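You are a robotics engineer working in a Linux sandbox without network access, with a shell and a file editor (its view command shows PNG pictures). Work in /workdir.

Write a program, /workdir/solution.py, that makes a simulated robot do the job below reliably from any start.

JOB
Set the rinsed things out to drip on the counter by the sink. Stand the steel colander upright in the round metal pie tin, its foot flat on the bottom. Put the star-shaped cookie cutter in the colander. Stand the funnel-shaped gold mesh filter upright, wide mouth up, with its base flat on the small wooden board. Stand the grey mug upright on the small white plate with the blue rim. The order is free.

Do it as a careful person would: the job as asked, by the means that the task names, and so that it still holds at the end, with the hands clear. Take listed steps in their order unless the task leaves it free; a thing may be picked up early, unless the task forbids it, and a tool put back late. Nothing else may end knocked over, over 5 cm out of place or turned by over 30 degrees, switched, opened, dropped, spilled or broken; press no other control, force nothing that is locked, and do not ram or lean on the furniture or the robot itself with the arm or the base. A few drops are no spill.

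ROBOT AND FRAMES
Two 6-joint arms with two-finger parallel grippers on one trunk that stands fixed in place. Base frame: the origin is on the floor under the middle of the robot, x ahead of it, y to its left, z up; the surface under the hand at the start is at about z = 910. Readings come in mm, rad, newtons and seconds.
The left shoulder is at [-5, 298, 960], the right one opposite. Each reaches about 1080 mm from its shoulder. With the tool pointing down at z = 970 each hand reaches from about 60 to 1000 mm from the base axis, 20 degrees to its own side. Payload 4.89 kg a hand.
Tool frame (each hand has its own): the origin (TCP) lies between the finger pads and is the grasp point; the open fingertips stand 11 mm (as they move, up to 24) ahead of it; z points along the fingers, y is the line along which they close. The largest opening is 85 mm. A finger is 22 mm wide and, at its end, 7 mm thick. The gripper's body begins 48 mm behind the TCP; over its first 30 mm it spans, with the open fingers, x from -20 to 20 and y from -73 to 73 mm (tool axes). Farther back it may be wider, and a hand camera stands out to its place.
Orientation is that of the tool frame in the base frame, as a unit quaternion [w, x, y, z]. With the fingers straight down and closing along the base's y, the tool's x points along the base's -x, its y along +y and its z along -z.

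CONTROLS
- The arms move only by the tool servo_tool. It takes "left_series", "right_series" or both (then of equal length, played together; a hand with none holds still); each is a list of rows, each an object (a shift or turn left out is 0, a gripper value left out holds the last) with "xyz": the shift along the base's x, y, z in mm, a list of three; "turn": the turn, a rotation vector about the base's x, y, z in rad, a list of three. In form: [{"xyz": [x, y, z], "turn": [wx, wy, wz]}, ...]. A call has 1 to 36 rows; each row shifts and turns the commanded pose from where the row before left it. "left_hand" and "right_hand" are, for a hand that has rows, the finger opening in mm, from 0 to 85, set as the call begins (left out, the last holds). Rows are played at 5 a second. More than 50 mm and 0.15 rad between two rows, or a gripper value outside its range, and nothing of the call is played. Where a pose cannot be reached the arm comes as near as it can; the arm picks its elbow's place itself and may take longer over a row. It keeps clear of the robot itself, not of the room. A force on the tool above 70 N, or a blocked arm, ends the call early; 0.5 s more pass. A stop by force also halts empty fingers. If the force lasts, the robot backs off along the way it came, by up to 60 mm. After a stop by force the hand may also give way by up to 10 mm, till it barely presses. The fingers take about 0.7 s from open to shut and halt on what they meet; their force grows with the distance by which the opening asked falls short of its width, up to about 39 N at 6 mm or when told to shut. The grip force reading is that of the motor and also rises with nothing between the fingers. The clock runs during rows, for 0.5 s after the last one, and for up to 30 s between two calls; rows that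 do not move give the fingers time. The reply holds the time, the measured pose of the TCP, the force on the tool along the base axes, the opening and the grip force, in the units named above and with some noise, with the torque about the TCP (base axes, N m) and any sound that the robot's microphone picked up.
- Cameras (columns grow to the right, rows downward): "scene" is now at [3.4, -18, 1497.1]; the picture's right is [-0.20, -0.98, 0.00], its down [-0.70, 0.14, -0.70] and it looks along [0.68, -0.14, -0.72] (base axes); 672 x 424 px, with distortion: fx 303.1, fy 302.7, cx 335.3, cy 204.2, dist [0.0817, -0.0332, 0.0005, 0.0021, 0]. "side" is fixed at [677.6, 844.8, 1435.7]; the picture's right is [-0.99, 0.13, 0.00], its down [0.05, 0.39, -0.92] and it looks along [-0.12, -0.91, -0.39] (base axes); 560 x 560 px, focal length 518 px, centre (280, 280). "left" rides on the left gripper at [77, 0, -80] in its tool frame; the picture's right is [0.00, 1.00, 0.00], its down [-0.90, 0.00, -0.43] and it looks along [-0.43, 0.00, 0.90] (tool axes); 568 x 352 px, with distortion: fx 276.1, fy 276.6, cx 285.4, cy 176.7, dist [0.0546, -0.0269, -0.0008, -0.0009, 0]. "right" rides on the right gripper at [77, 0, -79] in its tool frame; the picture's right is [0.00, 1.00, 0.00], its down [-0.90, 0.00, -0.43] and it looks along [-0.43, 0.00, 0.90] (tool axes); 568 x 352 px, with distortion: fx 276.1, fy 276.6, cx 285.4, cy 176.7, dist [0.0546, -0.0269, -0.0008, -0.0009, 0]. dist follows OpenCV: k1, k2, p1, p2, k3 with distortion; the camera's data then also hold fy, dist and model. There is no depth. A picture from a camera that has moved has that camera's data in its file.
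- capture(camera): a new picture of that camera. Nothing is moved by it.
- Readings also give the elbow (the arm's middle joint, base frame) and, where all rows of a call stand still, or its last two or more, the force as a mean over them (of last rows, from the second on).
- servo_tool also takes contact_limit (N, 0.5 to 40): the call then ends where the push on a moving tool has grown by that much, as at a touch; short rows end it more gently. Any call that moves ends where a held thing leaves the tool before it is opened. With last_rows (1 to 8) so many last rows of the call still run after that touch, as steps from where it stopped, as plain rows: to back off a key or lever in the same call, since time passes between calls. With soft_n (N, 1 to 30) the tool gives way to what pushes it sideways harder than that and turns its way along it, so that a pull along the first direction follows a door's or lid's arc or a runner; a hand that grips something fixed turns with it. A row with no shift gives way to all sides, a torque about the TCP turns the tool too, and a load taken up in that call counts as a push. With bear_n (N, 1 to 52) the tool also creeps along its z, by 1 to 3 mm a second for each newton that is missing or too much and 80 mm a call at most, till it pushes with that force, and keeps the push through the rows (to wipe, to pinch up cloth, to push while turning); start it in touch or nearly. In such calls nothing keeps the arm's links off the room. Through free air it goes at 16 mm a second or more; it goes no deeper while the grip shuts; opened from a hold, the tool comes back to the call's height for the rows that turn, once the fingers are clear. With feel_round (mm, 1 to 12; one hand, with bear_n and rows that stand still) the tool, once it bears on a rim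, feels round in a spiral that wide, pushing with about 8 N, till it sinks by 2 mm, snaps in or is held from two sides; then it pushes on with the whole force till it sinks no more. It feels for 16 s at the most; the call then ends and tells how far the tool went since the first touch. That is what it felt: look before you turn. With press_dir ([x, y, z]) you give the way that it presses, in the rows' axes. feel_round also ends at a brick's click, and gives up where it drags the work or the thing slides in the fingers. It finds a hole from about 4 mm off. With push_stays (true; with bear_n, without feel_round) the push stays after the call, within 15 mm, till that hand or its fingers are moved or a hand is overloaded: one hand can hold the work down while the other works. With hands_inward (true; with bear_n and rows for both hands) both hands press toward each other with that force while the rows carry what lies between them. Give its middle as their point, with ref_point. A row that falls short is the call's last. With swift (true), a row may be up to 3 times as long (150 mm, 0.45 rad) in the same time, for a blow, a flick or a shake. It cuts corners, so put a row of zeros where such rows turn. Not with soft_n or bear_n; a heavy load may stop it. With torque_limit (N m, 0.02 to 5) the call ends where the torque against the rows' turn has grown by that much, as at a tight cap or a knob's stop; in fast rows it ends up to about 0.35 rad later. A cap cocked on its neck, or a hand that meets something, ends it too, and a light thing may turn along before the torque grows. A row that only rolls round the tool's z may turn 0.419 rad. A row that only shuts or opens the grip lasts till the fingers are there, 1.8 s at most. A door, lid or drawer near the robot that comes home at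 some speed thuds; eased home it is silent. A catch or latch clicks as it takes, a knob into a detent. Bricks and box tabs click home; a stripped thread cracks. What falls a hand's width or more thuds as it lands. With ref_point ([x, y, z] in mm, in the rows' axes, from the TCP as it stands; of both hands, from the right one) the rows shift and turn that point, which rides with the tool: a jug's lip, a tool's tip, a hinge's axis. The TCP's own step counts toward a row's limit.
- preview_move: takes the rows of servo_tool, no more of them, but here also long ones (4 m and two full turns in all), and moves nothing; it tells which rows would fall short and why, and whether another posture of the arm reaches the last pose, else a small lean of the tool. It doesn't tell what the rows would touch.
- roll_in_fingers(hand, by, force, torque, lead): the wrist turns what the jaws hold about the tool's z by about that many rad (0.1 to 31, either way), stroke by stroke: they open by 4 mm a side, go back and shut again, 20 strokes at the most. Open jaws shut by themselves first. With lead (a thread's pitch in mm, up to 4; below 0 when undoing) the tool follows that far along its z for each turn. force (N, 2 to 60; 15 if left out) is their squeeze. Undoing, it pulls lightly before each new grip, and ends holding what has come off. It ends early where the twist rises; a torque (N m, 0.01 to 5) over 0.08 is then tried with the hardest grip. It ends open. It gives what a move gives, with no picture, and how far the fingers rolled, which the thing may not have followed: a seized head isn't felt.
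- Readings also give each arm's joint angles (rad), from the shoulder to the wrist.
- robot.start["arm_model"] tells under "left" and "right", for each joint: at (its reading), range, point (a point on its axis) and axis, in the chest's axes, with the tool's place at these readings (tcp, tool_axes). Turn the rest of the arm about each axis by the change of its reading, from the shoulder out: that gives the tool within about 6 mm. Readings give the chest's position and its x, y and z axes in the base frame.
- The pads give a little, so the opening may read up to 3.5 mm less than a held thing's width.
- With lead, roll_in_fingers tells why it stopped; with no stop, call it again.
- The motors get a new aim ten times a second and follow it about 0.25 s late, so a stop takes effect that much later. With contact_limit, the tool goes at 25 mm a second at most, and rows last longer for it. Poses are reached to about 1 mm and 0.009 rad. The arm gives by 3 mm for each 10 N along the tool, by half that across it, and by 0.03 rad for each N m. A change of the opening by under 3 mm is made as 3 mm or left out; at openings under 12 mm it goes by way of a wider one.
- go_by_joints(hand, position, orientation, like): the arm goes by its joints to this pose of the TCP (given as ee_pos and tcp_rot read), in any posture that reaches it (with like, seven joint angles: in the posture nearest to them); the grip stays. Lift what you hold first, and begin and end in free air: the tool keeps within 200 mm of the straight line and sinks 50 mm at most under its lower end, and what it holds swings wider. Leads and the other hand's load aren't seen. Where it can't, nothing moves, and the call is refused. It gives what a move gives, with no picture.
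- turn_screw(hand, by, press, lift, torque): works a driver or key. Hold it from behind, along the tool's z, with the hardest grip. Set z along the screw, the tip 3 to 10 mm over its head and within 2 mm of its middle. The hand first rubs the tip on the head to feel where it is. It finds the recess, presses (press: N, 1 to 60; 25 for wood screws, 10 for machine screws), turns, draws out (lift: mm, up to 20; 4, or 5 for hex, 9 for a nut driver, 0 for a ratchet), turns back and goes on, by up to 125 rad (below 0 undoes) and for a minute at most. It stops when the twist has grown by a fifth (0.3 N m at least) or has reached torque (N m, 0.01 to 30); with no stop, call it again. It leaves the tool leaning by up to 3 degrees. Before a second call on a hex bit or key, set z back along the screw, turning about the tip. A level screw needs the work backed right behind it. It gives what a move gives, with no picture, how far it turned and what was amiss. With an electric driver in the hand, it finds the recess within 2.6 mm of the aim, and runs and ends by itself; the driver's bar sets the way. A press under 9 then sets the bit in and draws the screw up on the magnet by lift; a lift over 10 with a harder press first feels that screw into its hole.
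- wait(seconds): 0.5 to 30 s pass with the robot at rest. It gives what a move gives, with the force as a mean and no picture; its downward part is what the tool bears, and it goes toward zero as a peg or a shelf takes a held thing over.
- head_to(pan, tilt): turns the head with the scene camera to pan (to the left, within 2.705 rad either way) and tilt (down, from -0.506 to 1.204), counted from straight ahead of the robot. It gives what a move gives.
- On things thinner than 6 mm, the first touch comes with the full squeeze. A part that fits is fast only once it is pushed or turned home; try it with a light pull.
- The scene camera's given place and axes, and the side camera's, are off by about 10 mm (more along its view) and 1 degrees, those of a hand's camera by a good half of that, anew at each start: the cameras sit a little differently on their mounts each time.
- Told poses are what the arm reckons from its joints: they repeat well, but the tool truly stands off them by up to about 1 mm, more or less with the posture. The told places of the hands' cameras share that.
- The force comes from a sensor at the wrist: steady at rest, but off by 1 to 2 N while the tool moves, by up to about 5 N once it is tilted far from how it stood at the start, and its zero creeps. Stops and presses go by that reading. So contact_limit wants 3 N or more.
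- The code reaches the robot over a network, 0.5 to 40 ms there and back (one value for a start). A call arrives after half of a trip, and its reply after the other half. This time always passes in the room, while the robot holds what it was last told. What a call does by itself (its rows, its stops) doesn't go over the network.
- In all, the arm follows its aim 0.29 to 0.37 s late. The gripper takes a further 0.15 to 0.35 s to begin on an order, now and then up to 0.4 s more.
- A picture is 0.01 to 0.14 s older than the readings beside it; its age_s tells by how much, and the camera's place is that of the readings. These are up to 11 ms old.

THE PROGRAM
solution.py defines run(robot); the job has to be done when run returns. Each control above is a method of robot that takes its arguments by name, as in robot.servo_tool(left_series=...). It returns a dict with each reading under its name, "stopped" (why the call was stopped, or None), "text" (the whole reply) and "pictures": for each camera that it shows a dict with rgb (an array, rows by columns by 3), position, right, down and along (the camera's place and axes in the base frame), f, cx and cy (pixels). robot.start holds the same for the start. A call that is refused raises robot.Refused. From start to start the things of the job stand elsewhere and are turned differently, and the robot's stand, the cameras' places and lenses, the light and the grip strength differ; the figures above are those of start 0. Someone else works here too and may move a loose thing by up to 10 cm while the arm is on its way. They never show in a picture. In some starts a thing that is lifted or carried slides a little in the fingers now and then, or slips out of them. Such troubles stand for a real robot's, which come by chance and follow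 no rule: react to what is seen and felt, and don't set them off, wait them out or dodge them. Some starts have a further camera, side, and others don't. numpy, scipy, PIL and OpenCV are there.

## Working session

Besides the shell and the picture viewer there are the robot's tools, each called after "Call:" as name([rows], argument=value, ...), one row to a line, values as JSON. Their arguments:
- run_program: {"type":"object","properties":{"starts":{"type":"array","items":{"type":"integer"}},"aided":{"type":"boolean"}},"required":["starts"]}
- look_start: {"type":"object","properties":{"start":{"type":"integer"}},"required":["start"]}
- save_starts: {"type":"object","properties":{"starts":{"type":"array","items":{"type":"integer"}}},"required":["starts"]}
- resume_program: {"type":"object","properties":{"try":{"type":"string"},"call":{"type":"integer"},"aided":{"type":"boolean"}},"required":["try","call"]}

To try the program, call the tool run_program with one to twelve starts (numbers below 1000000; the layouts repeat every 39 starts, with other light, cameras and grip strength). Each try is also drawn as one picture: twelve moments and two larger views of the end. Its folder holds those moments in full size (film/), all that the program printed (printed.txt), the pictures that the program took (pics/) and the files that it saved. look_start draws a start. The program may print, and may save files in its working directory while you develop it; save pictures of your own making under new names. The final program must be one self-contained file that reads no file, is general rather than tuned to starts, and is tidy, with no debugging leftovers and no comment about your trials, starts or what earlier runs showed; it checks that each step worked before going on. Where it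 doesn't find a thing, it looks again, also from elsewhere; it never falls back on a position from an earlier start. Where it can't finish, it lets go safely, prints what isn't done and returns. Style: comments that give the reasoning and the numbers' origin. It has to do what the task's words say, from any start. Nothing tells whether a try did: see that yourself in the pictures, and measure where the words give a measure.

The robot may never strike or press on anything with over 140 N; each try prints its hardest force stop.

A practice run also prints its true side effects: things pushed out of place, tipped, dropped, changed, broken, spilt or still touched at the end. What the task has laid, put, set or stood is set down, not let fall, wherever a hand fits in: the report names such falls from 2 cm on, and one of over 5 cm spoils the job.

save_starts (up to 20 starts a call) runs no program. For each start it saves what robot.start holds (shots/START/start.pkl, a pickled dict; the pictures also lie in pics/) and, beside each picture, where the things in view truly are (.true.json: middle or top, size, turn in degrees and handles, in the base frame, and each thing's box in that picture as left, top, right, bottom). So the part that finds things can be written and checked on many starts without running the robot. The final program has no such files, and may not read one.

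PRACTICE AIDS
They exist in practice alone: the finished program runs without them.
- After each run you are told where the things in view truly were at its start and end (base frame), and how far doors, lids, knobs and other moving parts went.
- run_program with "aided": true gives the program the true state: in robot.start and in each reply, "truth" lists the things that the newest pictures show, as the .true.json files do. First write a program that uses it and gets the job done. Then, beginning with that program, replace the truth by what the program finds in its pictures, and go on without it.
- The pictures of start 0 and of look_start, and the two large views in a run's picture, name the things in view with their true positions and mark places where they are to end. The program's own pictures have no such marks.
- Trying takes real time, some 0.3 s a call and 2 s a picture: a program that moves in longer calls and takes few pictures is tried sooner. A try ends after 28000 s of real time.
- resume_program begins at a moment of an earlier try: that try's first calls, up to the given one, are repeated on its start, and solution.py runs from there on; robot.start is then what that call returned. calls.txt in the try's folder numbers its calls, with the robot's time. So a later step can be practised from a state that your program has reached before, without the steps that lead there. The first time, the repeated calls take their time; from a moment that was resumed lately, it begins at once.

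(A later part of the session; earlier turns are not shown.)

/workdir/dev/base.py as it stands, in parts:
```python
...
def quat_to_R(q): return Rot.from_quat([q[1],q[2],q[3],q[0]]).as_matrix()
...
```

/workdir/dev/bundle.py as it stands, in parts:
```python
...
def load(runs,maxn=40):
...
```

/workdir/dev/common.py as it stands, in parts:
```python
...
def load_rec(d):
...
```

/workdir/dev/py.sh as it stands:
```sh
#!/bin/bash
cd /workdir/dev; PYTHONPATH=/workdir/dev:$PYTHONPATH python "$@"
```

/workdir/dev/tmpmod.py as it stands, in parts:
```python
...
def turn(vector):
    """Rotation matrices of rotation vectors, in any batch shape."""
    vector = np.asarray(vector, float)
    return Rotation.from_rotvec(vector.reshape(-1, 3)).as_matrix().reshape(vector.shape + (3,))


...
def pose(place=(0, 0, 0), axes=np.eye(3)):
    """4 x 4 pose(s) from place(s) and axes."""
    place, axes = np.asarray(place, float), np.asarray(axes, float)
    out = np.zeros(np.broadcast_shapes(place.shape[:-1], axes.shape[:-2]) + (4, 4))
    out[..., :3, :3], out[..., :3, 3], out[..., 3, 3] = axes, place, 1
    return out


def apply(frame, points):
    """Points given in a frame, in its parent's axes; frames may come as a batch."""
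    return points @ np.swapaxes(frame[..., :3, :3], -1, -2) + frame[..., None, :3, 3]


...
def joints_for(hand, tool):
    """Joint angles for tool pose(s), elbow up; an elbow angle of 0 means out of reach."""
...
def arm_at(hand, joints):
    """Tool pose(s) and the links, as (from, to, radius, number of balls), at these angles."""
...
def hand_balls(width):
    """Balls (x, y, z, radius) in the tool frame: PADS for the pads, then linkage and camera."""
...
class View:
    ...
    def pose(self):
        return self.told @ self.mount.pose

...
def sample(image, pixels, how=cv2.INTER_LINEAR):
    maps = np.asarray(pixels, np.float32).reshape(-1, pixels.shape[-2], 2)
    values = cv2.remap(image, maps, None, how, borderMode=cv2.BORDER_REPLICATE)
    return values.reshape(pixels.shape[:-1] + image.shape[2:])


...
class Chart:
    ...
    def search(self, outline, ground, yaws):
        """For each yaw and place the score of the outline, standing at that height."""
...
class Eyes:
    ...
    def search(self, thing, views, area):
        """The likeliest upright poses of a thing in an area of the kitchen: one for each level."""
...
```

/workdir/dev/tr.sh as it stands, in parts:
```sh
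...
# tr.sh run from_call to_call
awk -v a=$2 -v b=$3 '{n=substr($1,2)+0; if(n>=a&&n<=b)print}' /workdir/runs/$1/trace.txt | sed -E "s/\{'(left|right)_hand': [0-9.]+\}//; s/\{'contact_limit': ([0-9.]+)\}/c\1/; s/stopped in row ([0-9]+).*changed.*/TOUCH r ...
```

```bash
cd /workdir/dev; cat > /tmp/a.py <<'E'
from common import *
S,L=load_rec('012_start21')
for i in range(87,94):
    n,a,o=L[i]
    if 'right_ee_pos' in o:
        print(i+1,o['right_joint angles'],o['right_ee_pos'],o['right_elbow'],'L',o['left_joint angles'],o['left_ee_pos'])
n,a,o=L[90]; print(o['text']); 
T=M.pose(L[88][2]['right_ee_pos'],quat_to_R(L[88][2]['right_tcp_rot']))
np.set_printoptions(precision=2)
print(M.joints_for('right',T))
for r in a['right_series']:
    T=M.pose(T[:3,3]+r['xyz'],M.turn(r['turn'])@T[:3,:3]); print(T[:3,3],M.joints_for('right',T),T[:3,2],T[:3,0])
E
./py.sh /tmp/a.py; cd ..; grep -l "leant\|near the robot" runs/*/calls.txt runs/*/trace.txt; python - <<'E'
import pickle,glob,re,collections
C=collections.Counter()
for f in glob.glob('/workdir/runs/01[012]_*/rec.pkl'):
    S,L=pickle.load(open(f,'rb'))
    for n,a,o in L:
        for l in o.get('text','').split('\n'):
            k=re.sub(r'[-\d.]+','#',l)[:130]
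            C[k]+=1
for k,v in C.most_common(70): print(v,k)
E
```

```text
88 [0.033, 0.688, 0.0, 1.295, 2.185, 2.423, 0.721] [820.3, -443.4, 996.0] [329.0, -404.0, 1288.0] L [-0.25, -0.681, 0.0, 2.072, 1.391, 1.573, 0.0] [304.4, 344.3, 1118.3]
89 [0.08, 0.654, 0.0, 1.253, 2.059, 2.431, 0.791] [812.9, -409.2, 1026.0] [317.1, -391.9, 1297.1] L [-0.25, -0.681, 0.0, 2.072, 1.391, 1.573, 0.0] [304.4, 344.3, 1118.3]
91 [0.272, 0.38, 0.0, 1.641, 2.248, 2.571, 0.663] [691.3, -315.2, 1080.2] [210.0, -371.2, 1355.0] L [-0.248, -0.679, 0.0, 2.072, 1.391, 1.573, 0.002] [303.2, 344.2, 1118.4]
92 [0.29, 0.342, 0.0, 1.662, 2.208, 2.573, 0.693] [676.5, -309.3, 1088.5] [195.0, -373.1, 1360.2] L [-0.25, -0.681, 0.0, 2.072, 1.391, 1.573, 0.0] [304.3, 344.2, 1118.3]
93 [0.29, 0.342, 0.0, 1.662, 2.206, 2.573, 0.695] [676.5, -309.2, 1088.5] [195.0, -373.1, 1360.2] L [-0.25, -0.681, 0.0, 2.072, 1.391, 1.573, 0.0] [304.3, 344.1, 1118.3]
94 [-0.251, -0.679, 0.0, 2.068, 1.388, 1.567, -0.002] [305.0, -343.8, 1119.0] [-197.0, -347.0, 1291.0] L [-0.25, -0.681, 0.0, 2.072, 1.391, 1.573, 0.0] [304.4, 344.1, 1118.2]
t: 147.3
left_ee_pos: [303.2, 344.2, 1118.4]
left_tcp_rot: [0.0, -0.124, 0.992, 0.001]
left_contact_force: [-1.2, 0.3, 0.0]
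left_wrist_torque: [-0.03, -0.11, -0.02]
left_width: 85.1
left_finger_force: 0.0
left_joint angles: [-0.248, -0.679, 0.0, 2.072, 1.391, 1.573, 0.002]
left_elbow: [-196.9, 348.0, 1291.1]
right_ee_pos: [691.3, -315.2, 1080.2]
right_tcp_rot: [0.304, 0.223, 0.845, -0.38]
right_contact_force: [0.7, 2.7, 1.2]
right_wrist_torque: [-0.12, 0.11, -0.24]
right_width: 85.1
right_finger_force: 0.1
right_joint angles: [0.272, 0.38, 0.0, 1.641, 2.248, 2.571, 0.663]
right_elbow: [210.0, -371.2, 1355.0]
right joints allow a turn about the tool's z of: [0.0, -2.443]
chest position: [-1.2, -0.0, 959.8]
chest axes: [[1.0, -0.0002, 0.0013], [0.0002, 1.0, -0.0001], [-0.0013, 0.0001, 1.0]]
head pan, tilt: [-0.119, 0.925]
stops so far: 1
stopped in row 8 (right hand): the arm was blocked (arm near the robot's body); the commanded pose is now the measured one
[0.08 0.65 1.25 2.06 2.43 0.79]
[ 805.41 -400.85 1030.71] [0.09 0.63 1.28 2.07 2.44 0.78] [ 0.17 -0.75 -0.64] [-0.66  0.39 -0.64]
[ 789.73 -384.77 1039.77] [0.12 0.59 1.34 2.1  2.46 0.76] [ 0.2  -0.76 -0.62] [-0.67  0.36 -0.65]
[ 764.57 -362.31 1052.45] [0.16 0.53 1.42 2.14 2.49 0.73] [ 0.24 -0.77 -0.6 ] [-0.69  0.3  -0.66]
[ 737.62 -341.99 1063.98] [0.21 0.47 1.51 2.18 2.52 0.7 ] [ 0.28 -0.77 -0.57] [-0.71  0.24 -0.67]
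[ 709.12 -323.93 1074.29] [0.25 0.41 1.59 2.22 2.55 0.68] [ 0.32 -0.77 -0.55] [-0.72  0.18 -0.67]
[ 679.29 -308.26 1083.36] [0.29 0.35 1.67 2.26 2.57 0.65] [ 0.36 -0.77 -0.52] [-0.73  0.12 -0.68]
[ 648.36 -295.05 1091.14] [0.33 0.29 1.76 2.29 2.6  0.62] [ 0.4  -0.77 -0.5 ] [-0.73  0.06 -0.68]
[ 627.26 -287.66 1095.59] [0.36 0.25 1.81 2.32 2.62 0.6 ] [ 0.42 -0.77 -0.48] [-0.73  0.02 -0.68]
[ 616.59 -284.39 1097.58] [0.37 0.23 1.84 2.33 2.63 0.59] [ 0.44 -0.77 -0.47] [-0.73  0.   -0.68]
runs/012_start21/trace.txt
2318 t: #
2318 left_ee_pos: [#, #, #]
2318 left_tcp_rot: [#, #, #, #]
2318 left_contact_force: [#, #, #]
2318 left_wrist_torque: [#, #, #]
2318 left_width: #
2318 left_finger_force: #
2318 left_joint angles: [#, #, #, #, #, #, #]
2318 left_elbow: [#, #, #]
2318 right_ee_pos: [#, #, #]
2318 right_tcp_rot: [#, #, #, #]
2318 right_contact_force: [#, #, #]
2318 right_wrist_torque: [#, #, #]
2318 right_width: #
2318 right_finger_force: #
2318 right_joint angles: [#, #, #, #, #, #, #]
2318 right_elbow: [#, #, #]
2318 chest position: [#, #, #]
2318 chest axes: [[#, #, #], [#, #, #], [#, #, #]]
2318 head pan, tilt: [#, #]
1793 right joints allow a turn about the tool's z of: [#, #]
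1515 taken
525 left joints allow a turn about the tool's z of: [#, #]
238 left_mean force: [#, #, #]
238 right_mean force: [#, #, #]
103 stopped in row # (right hand): the force on the tool changed by as much as was asked; the commanded pose now lies on the row's lin
60 stops so far: #
38 hardest press of base, trunk or arm so far: # N
20 stopped in row # (left hand): the force on the tool changed by as much as was asked; the commanded pose now lies on the row's line
8 the right forearm leant on something, up to # N
4 stopped in row # (right hand): the held thing left the tool; the commanded pose is now the measured one
3 right hand out of reach, approached as far as the arm can: row # (row #: joint # at its end (# is at the shoulder); short by # mm 
3 stopped in row # (right hand): the arm was blocked (forearm on something outside); the commanded pose is now the measured one
2 stopped in row # (left hand): the held thing left the tool; the commanded pose is now the measured one
2 right hand out of reach, approached as far as the arm can: row # (row #: the arm would meet the robot's body; short by # mm and # 
1 stopped in row # (right hand): the arm was blocked (arm near the robot's body); the commanded pose is now the measured one
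```

```bash
cd /workdir/dev; cat > /tmp/a.py <<'E'
from common import *
import re
np.set_printoptions(precision=2)
rows=[]
for f in glob.glob('/workdir/runs/01[012]_*/rec.pkl'):
    S,L=pickle.load(open(f,'rb'))
    for n,a,o in L:
        t=o.get('text','')
        m=re.search(r"(left|right) joints allow a turn about the tool's z of: \[(.*), (.*)\]",t)
        if m:
            h=m[1]; q=np.array(o[h+'_joint angles'])[[0,1,3,4,5,6]]
            rows.append((h,q,float(m[2]),float(m[3])))
        for l in t.split('\n'):
            if "robot's body" in l or 'at its end' in l: print(f[14:28],l[:260],[o[h+'_joint angles'] for h in ('right',)])
pickle.dump(rows,open('/tmp/rows.pkl','wb'))
import random
random.seed(1)
for h,q,a,b in random.sample(rows,25): print(h,q,a,b)
print('short')
seen=set()
for h,q,a,b in rows:
    k=(h,tuple(np.round(q*3)))
    if min(abs(a),abs(b))<0.5 and k not in seen: seen.add(k); print(h,q,a,b)
E
./py.sh /tmp/a.py
```

```text
011_start7/rec right hand out of reach, approached as far as the arm can: row 18 (row 18: joint 3 at its end (1 is at the shoulder); short by 4.0 mm and 0.087 rad) [[0.257, 1.145, 0.0, 0.065, 0.813, 2.157, 2.234]]
011_start7/rec right hand out of reach, approached as far as the arm can: row 2 (row 2: joint 3 at its end (1 is at the shoulder); short by 4.0 mm and 0.017 rad) [[0.229, 1.162, 0.0, 0.04, 0.73, 2.033, 2.548]]
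011_start7/rec right hand out of reach, approached as far as the arm can: row 2 (row 2: joint 3 at its end (1 is at the shoulder); short by 6.0 mm and 0.0 rad) [[0.229, 1.166, 0.0, 0.033, 0.726, 2.03, 2.543]]
012_start21/re stopped in row 8 (right hand): the arm was blocked (arm near the robot's body); the commanded pose is now the measured one [[0.272, 0.38, 0.0, 1.641, 2.248, 2.571, 0.663]]
012_start21/re right hand out of reach, approached as far as the arm can: row 2 (row 2: the arm would meet the robot's body; short by 18.0 mm and 0.0 rad) [[0.29, 0.342, 0.0, 1.662, 2.208, 2.573, 0.693]]
012_start21/re right hand out of reach, approached as far as the arm can: row 1 (row 1: the arm would meet the robot's body; short by 13.0 mm and 0.0 rad) [[0.29, 0.342, 0.0, 1.662, 2.206, 2.573, 0.695]]
right [0.12 0.52 1.42 2.23 2.2  1.13] 1.92 -4.189
left [-0.36 -0.62  2.22  1.36  1.41  0.25] 3.316 -2.793
right [-0.18 -0.25  1.9   1.72  1.37 -0.42] 3.491 -2.618
right [-0.69  0.75  1.08  2.05  2.05 -2.02] 5.061 -1.047
left [ 0.08  0.43  1.6   2.74  1.45 -0.15] 2.793 -3.142
right [ 0.15 -0.33  2.08  1.88  1.81 -0.48] 3.491 -2.443
right [-0.47  0.23  1.88  2.52  1.17  1.45] 1.571 -4.363
right [0.73 0.3  1.46 1.71 1.81 0.43] 2.618 -3.491
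right [ 0.48 -0.12  1.87  1.74  1.85  0.06] 2.967 -2.967
right [-0.18  0.19  2.04  2.77  1.8   2.58] 0.349 -5.585
right [-0.41 -0.32  1.98  1.52  1.35 -0.46] 3.491 -2.618
right [-0.31 -0.14  1.83  1.54  1.35  1.  ] 1.92 -4.014
right [-0.2  -0.4   2.22  2.05  1.42  0.93] 2.094 -3.84
right [0.24 0.28 1.85 2.7  1.65 2.34] 0.698 -5.411
right [-0.51 -0.28  1.88  1.77  1.37  2.3 ] 0.698 -5.236
right [ 0.66  0.14  1.4   1.06  1.81 -0.44] 3.491 -2.618
left [ 0.01  0.43  1.77  2.99  1.32 -0.24] 2.793 -3.142
right [-0.42 -0.17  1.8   1.85  1.72 -2.53] 5.585 -0.524
right [-0.52  0.06  1.95  2.59  1.01  2.44] 0.524 -5.411
left [0.02 0.28 1.5  2.28 1.41 2.51] 5.585 -0.524
right [ 0.66  0.09  1.68  1.8   1.87 -0.1 ] 3.142 -2.793
right [-0.3   0.31  1.78  2.52  1.44  1.29] 1.745 -4.363
left [-0.24 -0.68  2.07  1.39  1.57  0.01] 2.967 -2.967
left [0.12 0.44 1.23 1.84 1.07 1.91] 4.887 -1.047
right [-0.94 -0.17  1.99  1.59  1.25 -0.69] 3.665 -2.269
short
left [-0.04  0.39  1.57  2.63  1.06  2.58] 5.585 -0.349
left [0.01 0.54 1.48 2.72 1.09 2.64] 5.585 -0.349
left [0.29 0.77 1.11 2.58 1.11 2.66] 5.585 -0.349
left [0.27 0.69 1.22 2.59 1.09 2.63] 5.585 -0.349
left [0.29 0.34 1.59 2.62 1.1  2.65] 5.585 -0.349
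left [0.15 0.29 1.18 1.98 1.48 2.62] 5.585 -0.349
left [0.18 0.47 1.24 2.23 1.48 2.64] 5.585 -0.349
left [0.35 0.66 1.14 2.45 1.11 2.61] 5.585 -0.349
left [0.43 0.28 1.57 2.39 1.19 2.96] 5.934 0.0
right [-0.66 -0.09  1.98  2.38  1.28 -2.68] 5.585 -0.349
right [0.02 0.23 1.74 2.62 1.11 2.62] 0.349 -5.585
right [0.02 0.3  1.84 2.8  1.11 2.62] 0.349 -5.585
left [0.14 0.39 1.55 2.49 0.99 2.77] 5.76 -0.175
left [0.14 0.08 1.78 2.32 1.02 2.96] 5.934 0.0
left [ 0.68  0.68  1.1   2.43  2.03 -2.62] 0.349 -5.585
right [-0.79  0.59  1.44  2.51  1.78 -2.75] 5.76 -0.175
right [-0.68  0.29  1.77  2.5   1.86 -2.58] 5.585 -0.349
right [-0.78  0.58  1.43  2.48  1.79 -2.75] 5.76 -0.175
right [-0.92  0.26  1.7   2.46  1.72 -2.87] 5.934 -0.175
right [-0.18  0.16  2.01  2.7   1.79  2.58] 0.349 -5.585
right [-0.18  0.18  2.04  2.76  1.8   2.58] 0.349 -5.585
right [-0.15  0.07  2.04  2.65  1.81  2.6 ] 0.349 -5.585
right [-0.15 -0.    1.92  2.46  1.81  2.6 ] 0.349 -5.585
left [0.13 0.48 1.39 2.42 0.98 2.74] 5.76 -0.175
left [0.12 0.23 1.37 1.72 1.31 2.73] 5.76 -0.175
right [-0.49  0.06  1.82  2.11  1.45  2.66] 0.349 -5.585
right [-0.49  0.13  1.94  2.31  1.45  2.67] 0.349 -5.585
right [-0.47  0.22  1.97  2.42  1.46  2.69] 0.349 -5.76
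right [ 0.09 -0.06  1.87  2.02  1.42  2.55] 0.349 -5.585
right [-0.84  0.41  1.57  2.25  1.6  -2.67] 5.585 -0.349
right [-0.94  0.31  1.52  2.33  1.45 -2.65] 5.585 -0.349
right [-0.33  0.04  2.    2.71  1.11  2.63] 0.349 -5.585
right [-0.26  0.22  1.95  2.85  1.15  2.68] 0.349 -5.585
left [ 0.14 -0.05  1.9   2.3   1.02  2.97] 5.934 0.0
right [-0.18 -0.48  2.01  1.75  1.7  -2.63] 5.585 -0.349
right [-0.13 -0.15  2.2   2.82  1.72 -2.63] 5.585 -0.349
right [-0.06  0.16  2.05  2.96  1.77 -2.59] 5.585 -0.349
left [ 0.61  0.4   1.14  2.05  1.7  -2.56] 0.349 -5.585
left [ 0.52  0.7   0.87  2.09  1.66 -2.65] 0.349 -5.585
right [-1.16  0.1   1.5   1.61  1.31  2.69] 0.349 -5.76
right [-0.    0.1   1.94  2.69  2.04 -2.61] 5.585 -0.349
left [ 0.27 -0.15  1.98  2.26  1.12  2.94] 5.934 0.0
left [ 0.18  0.47  1.08  2.07  1.49 -2.59] 0.349 -5.585
left [ 0.19  0.57  1.09  2.17  1.49 -2.57] 0.349 -5.585
right [-0.73 -0.29  1.95  1.88  1.71 -2.58] 5.585 -0.349
right [-0.77 -0.12  2.19  2.29  1.7  -2.63] 5.585 -0.349
right [-0.79 -0.12  2.14  2.25  1.7  -2.63] 5.585 -0.349
right [ 0.54 -0.05  1.84  2.02  1.47  2.71] 0.349 -5.76
right [0.54 0.06 2.05 2.34 1.47 2.72] 0.349 -5.76
right [ 0.52 -0.1   1.74  1.88  1.46  2.71] 0.349 -5.76
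right [ 0.58  0.35  1.59  2.63  1.97 -2.72] 5.76 -0.349
right [-0.28  0.01  1.97  2.77  1.62 -2.75] 5.76 -0.175
right [-0.29  0.18  1.93  2.89  1.61 -2.75] 5.76 -0.175
right [0.59 0.21 1.59 2.03 1.43 2.61] 0.349 -5.585
right [0.59 0.31 1.77 2.3  1.43 2.61] 0.349 -5.585
right [-0.23  0.08  1.81  2.4   1.45  2.58] 0.349 -5.585
right [0.08 0.27 1.75 2.78 1.38 2.6 ] 0.349 -5.585
right [ 0.05 -0.3   2.1   2.43  2.07 -2.56] 5.585 -0.349
right [ 0.35  0.52  1.51  2.72  2.02 -2.67] 5.585 -0.349
right [ 0.38  0.47  1.59  2.75  2.04 -2.64] 5.585 -0.349
right [0.19 0.21 1.86 2.85 1.45 2.68] 0.349 -5.585
left [0.23 0.65 0.95 2.12 1.51 2.69] 5.76 -0.349
left [0.28 0.33 1.29 2.03 1.58 2.97] 5.934 0.0
left [ 0.64  0.86  0.81  2.43  1.77 -2.58] 0.349 -5.585
right [-0.47 -0.03  1.68  1.87  1.71 -2.58] 5.585 -0.349
right [-0.43  0.48  1.58  2.83  1.75 -2.61] 5.585 -0.349
right [ 0.28  0.45  1.43  2.56  2.   -2.67] 5.585 -0.349
right [-0.54  0.01  2.06  2.3   1.44  2.62] 0.349 -5.585
right [0.27 0.38 1.64 2.25 2.57 0.66] 0.0 -2.443
right [-0.22 -0.02  2.09  2.64  1.46 -2.69] 5.76 -0.349
right [-0.38  0.21  1.84  2.3   1.66 -2.79] 5.76 -0.175
right [-0.37  0.14  1.8   2.18  1.66 -2.79] 5.76 -0.175
right [-0.4   0.1   1.84  2.09  1.58 -2.71] 5.76 -0.349
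right [ 0.51 -0.2   1.75  1.78  1.7  -2.64] 5.585 -0.349
right [-0.54 -0.1   1.79  1.92  1.44  2.62] 0.349 -5.585
right [-0.04  0.3   1.77  2.31  1.46  2.71] 0.349 -5.76
right [-0.01  0.03  1.92  2.18  1.44  2.62] 0.349 -5.585
right [ 0.04 -0.23  1.98  1.97  1.43  2.56] 0.349 -5.585
right [ 0.27 -0.18  1.94  1.99  1.43  2.6 ] 0.349 -5.585
right [ 0.49 -0.07  1.85  2.01  1.44  2.6 ] 0.349 -5.585
right [0.48 0.04 2.06 2.32 1.43 2.6 ] 0.349 -5.585
right [-0.1   0.2   1.97  2.86  1.98 -2.69] 5.76 -0.349
right [-0.47 -0.22  1.89  1.89  1.71 -2.63] 5.585 -0.349
right [-0.48 -0.12  2.19  2.3   1.69 -2.64] 5.585 -0.349
right [-0.45 -0.33  2.09  2.28  1.69 -2.58] 5.585 -0.349
left [0.26 0.7  1.3  2.62 0.66 2.66] 5.585 -0.349
right [-0.04  0.26  1.77  2.27  1.68 -2.68] 5.585 -0.349
```

```bash
cd /workdir/dev; cat > /tmp/a.py <<'E'
from common import *
np.set_printoptions(precision=2)
rows=pickle.load(open('/tmp/rows.pkl','rb'))
def selfgap(h,q):
    tool,links=M.arm_at(h,q); b=M.hand_balls(85.); c=M.apply(tool,b[:,:3]); out=[]
    for li,(a,e,r,n) in enumerate(links[:4]):
        p=np.linspace(a,e,40); g=M.cdist(c,p).min(1)-r-b[:,3]; out.append((round(g.min()),li,int(g.argmin())))
    return sorted(out)[:2]
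print(len(M.hand_balls(85.)))
print(selfgap('right',np.array([0.272, 0.38, 1.641, 2.248, 2.571, 0.663])),selfgap('right',np.array([0.29, 0.342, 1.662, 2.208, 2.573, 0.693])))
seen=set()
for h,q,a,b in rows:
    if a-b<5.75:
        k=(h,tuple(np.round(q*8)))
        if k in seen: continue
        seen.add(k)
        s=1 if h=='right' else -1
        for t in (a,b):
            r=q[5]+s*t
            if abs(r)<2.9:
                q2=q.copy(); q2[5]=r; q3=q.copy(); q3[5]=r+s*np.sign(t if t else 1)*0.175
                print(h,q,round(r,2),selfgap(h,q2)[0],selfgap(h,q3)[0])
g=sorted((selfgap(h,q)[0],h,list(q)) for h,q,a,b in rows)
for x in g[:14]: print(x[0],x[1],np.array(x[2]))
E
./py.sh /tmp/a.py
```

```text
54
[(6, 3, 35), (13, 2, 35)] [(6, 3, 35), (12, 2, 35)]
right [-0.09  0.09  1.99  2.47  2.57 -1.05] 0.52 (10, 3, 35) (6, 3, 35)
right [-0.09  0.09  1.99  2.47  2.57 -1.05] -1.75 (14, 3, 47) (8, 3, 47)
right [0.27 0.38 1.64 2.25 2.57 0.66] 0.66 (6, 3, 35) (5, 3, 35)
right [0.27 0.38 1.64 2.25 2.57 0.66] -1.78 (12, 3, 47) (7, 3, 47)
right [0.29 0.34 1.66 2.21 2.57 0.69] 0.69 (6, 3, 35) (5, 3, 35)
right [0.29 0.34 1.66 2.21 2.57 0.69] -1.75 (13, 3, 47) (8, 3, 47)
(-21, 3, 53) right [-0.09  0.09  1.99  2.47  2.57 -1.05]
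(-11, 3, 52) right [ 0.49  0.    1.8   2.33  2.45 -0.46]
(1, 3, 53) right [ 0.23  0.55  1.36  1.78  2.35 -1.09]
(5, 3, 35) right [0.29 0.34 1.66 2.21 2.57 0.69]
(6, 3, 35) right [0.27 0.38 1.64 2.25 2.57 0.66]
(6, 3, 35) right [0.29 0.34 1.66 2.21 2.57 0.69]
(18, 3, 29) right [0.67 0.96 0.93 2.43 2.46 1.  ]
(19, 3, 29) right [0.37 0.83 0.93 1.76 2.44 1.  ]
(20, 3, 29) right [0.2  0.72 1.15 1.95 2.43 0.89]
(20, 3, 35) right [0.04 0.67 1.27 2.15 2.43 0.72]
(20, 3, 35) right [0.04 0.67 1.28 2.14 2.43 0.72]
(20, 3, 35) right [0.08 0.65 1.25 2.06 2.43 0.79]
(21, 3, 35) right [0.03 0.68 1.29 2.17 2.42 0.72]
(21, 3, 35) right [0.03 0.69 1.29 2.19 2.42 0.72]
```

```bash
cd /workdir; for s in 7 9 23; do echo "== $s"; grep -n -B5 -A14 "held thing left" runs/012_start$s/trace.txt | cut -d'#' -f2 | sed -E "s/\{'(left|right)_hand': [0-9.]+\}//; s/\{'contact_limit': ([0-9.]+)\}/c\1/; s/stopped in row ([0-9]+).*changed.*/TOUCH r\1/; s/, / /g; s/ lean 0.0//; s/ tilt 0//; s/  +/ /g" | cut -c1-170; done
```

```text
== 7
22 p9 confirm cutter 1.21 at [690.1 -947.1 909.7] yaw 55 err [4.1 1.9 -0.3] true yaw -161
23 t65.4 r n1 -> [697.1 -940.5 936.4] F[0.0 0.2 -0.1] w52.4 
24 p10 load cutter 1.00 at [690.0 -947.2 909.7] yaw 55 lean 0.3 err [3.1 1.8 -0.3] true yaw -165
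25 t67.4 r n6 -> [697.1 -941.0 964.8] F[0.0 0.0 -1.0] w52.4 
26 p11 load cutter 1.00 at [690.0 -947.7 938.1] yaw 55 lean 0.3 err [3.1 1.3 -0.9] true yaw -165
27 t70.2 r n6 -> [638.0 -937.6 994.9] F[-0.3 0.1 -0.2] w29.5 stopped in row 6 (right hand): the held thing left the tool; the commanded pose is now the measured one 
28 p12 load cutter 1.00 at [632.0 -945.1 968.2] yaw 62 lean 0.4 err [-13.1 13.9 58.2] true yaw -160
29 t73.8 r n11 c4.0 -> [696.5 -940.6 964.4] F[-0.7 0.0 0.1] w0.0 
30 t75.1 r n3 c4.0 -> [697.2 -939.9 964.8] F[-0.7 -0.1 0.2] w0.0 
31 t76.7 r n4 c4.0 -> [696.3 -940.7 952.4] F[-0.7 -0.5 0.8] w0.0 
32 t80.4 r n21 c4.0 -> [696.1 -940.6 936.3] F[0.2 -0.1 1.4] w0.0 TOUCH r16
33 t82.3 r n1 -> [696.1 -940.5 936.2] F[-0.4 0.0 0.0] w76.3 
34 t85.3 r n9 c8.0 -> [703.8 -917.6 979.2] F[-0.3 0.0 -0.6] w76.3 
35 t87.4 r n4 -> [624.3 -906.6 977.6] F[0.4 -0.2 -0.1] w85.1 
36 t89.5 r n7 -> [612.3 -851.9 987.9] F[-0.6 -1.1 0.4] w85.1 
37 t91.5 r n6 -> [611.8 -899.0 1104.3] F[-0.4 -1.0 0.1] w85.1 
38 p13 find cutter 2.31 at [637.9 -954.8 910.0] yaw 1 err [3.9 2.2 -0.0] true yaw -143
39 t95.6 r n15 -> [473.1 -517.1 1171.1] F[-0.2 -0.4 -0.2] w85.1 
40 p14 find colander 1.53 at [464.3 -465.8 910.1] yaw -0 err [0.3 0.2 0.6] true yaw 171
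40 p14 handle colander 0.15 at [464.3 -465.8 910.1] yaw 172 err [0.3 0.2 0.6] true yaw 171
== 9
21 p9 confirm cutter 2.26 at [617.6 -544.8 909.5] yaw 57 err [0.6 2.2 -0.5] true yaw -87
22 t47.0 r n1 -> [611.8 -538.8 935.7] F[-1.3 -0.5 0.0] w52.9 
23 p10 load cutter 1.00 at [617.5 -544.7 909.7] yaw 57 err [-0.5 1.3 -0.3] true yaw -85
24 t48.8 r n6 -> [611.6 -538.7 964.3] F[-0.6 -0.2 -1.4] w52.9 
25 p11 load cutter 1.00 at [617.2 -544.5 938.3] yaw 57 lean 0.2 err [-0.7 1.4 -0.7] true yaw -85
26 t51.0 r n8 -> [575.0 -439.1 1004.9] F[-0.4 -0.7 -0.4] w12.9 stopped in row 8 (right hand): the held thing left the tool; the commanded pose is now the measured one 
27 p12 load cutter 1.00 at [580.8 -445.1 979.0] yaw 58 lean 0.3 err [2.8 44.0 69.0] true yaw -70
28 t56.3 r n17 c4.0 -> [611.4 -537.6 964.3] F[-1.0 -0.7 0.2] w0.0 
29 t57.5 r n3 c4.0 -> [611.3 -537.6 964.4] F[-1.4 -0.3 -0.1] w0.0 
30 t58.9 r n4 c4.0 -> [611.3 -537.5 951.6] F[-0.7 0.1 0.3] w0.0 
31 t62.2 r n21 c4.0 -> [610.8 -537.9 936.4] F[-0.9 0.1 1.0] w0.0 TOUCH r14
32 t64.0 r n1 -> [610.9 -537.8 936.5] F[-1.0 -0.1 -0.2] w76.4 
33 t66.8 r n9 c8.0 -> [602.2 -515.2 979.7] F[-0.5 -0.2 -0.6] w76.4 
34 t68.8 r n6 -> [539.6 -494.3 1103.8] F[-0.5 -0.4 0.0] w85.1 
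35 p13 find cutter 2.65 at [577.9 -487.8 910.0] yaw 2 err [-0.1 1.2 -0.0] true yaw -70
36 t72.7 r n14 -> [417.0 -70.5 1170.8] F[1.0 1.2 0.9] w85.1 
37 p14 find colander 1.75 at [427.6 -18.6 910.4] yaw 0 err [1.6 -1.6 0.9] true yaw 101
37 p14 handle colander 0.19 at [427.6 -18.6 910.4] yaw -80 err [1.6 -1.6 0.9] true yaw 101
37 p14 handle colander 0.19 at [427.6 -18.6 910.4] yaw -80 err [1.6 -1.6 0.9] true yaw 101
38 t78.0 r n21 -> [489.3 -311.3 1114.6] F[0.7 1.2 1.1] w76.4 
== 23
106 p42 load mug 2.70 at [862.3 189.5 922.2] yaw 114 lean 0.5 err [-0.3 -0.7 0.8] true yaw 112
107 t181.7 l n5 -> [859.7 153.2 1047.8] F[-0.1 0.8 -3.1] w5.5 
108 p43 load mug 2.74 at [863.5 187.3 941.0] yaw 114 lean 1.5 err [0.2 -0.6 -0.0] true yaw 112 tilt 1
109 t183.1 l n3 -> [861.5 150.9 1053.6] F[-0.3 0.7 -3.0] w5.5 
110 p44 load mug 2.70 at [864.5 186.8 947.3] yaw 115 lean 0.8 err [0.2 -0.8 0.5] true yaw 112 tilt 1
111 t185.1 l n8 -> [848.2 61.4 1054.3] F[-0.2 1.7 0.3] w0.0 stopped in row 6 (left hand): the held thing left the tool; the commanded pose is now the measured one 
112 t186.6 l n1 -> [848.2 61.4 1054.3] F[-0.2 1.5 0.3] w33.9 
113 t189.2 l n8 c8.0 -> [816.3 56.5 1080.6] F[-0.1 0.8 0.0] w33.9 
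114 t191.6 l n6 -> [712.7 119.5 1023.9] F[-0.5 0.8 0.1] w84.7 
115 t195.9 l n18 -> [758.1 116.3 1150.6] F[-0.3 0.4 -0.7] w84.7 
116 p45 find mug 1.27 at [860.8 157.8 920.9] yaw 0 err [26.5 -13.2 -0.6] true yaw 113 tilt 3
116 p45 handle mug 0.27 at [860.8 157.8 920.9] yaw 114 err [0.2 3.9 -0.6] true yaw 113 tilt 3
116 p45 handle mug 0.27 at [860.8 157.8 920.9] yaw 114 err [0.2 3.9 -0.6] true yaw 113 tilt 3
117 t198.2 l n7 -> [726.4 47.6 1074.8] F[-0.4 0.8 -0.3] w84.7 
118 p46 find plate 1.91 at [832.7 -32.0 910.3] yaw 0 err [0.7 -0.0 0.8] true yaw -118
119 t203.1 l n19 -> [304.7 343.6 1118.9] F[0.0 0.5 0.1] w84.7 
120 t208.3 r n18 -> [533.9 45.4 1188.0] F[-1.3 -1.5 -1.4] w33.6 
121 t210.4 r n7 -> [694.6 63.9 1128.4] F[-1.4 -0.3 -0.7] w33.6 
122 t212.2 r n5 -> [771.9 136.5 1090.6] F[-1.4 -0.7 -1.0] w33.6 
123 t213.9 r n4 -> [817.3 121.2 1052.1] F[-1.3 0.4 -0.8] w33.6 
```

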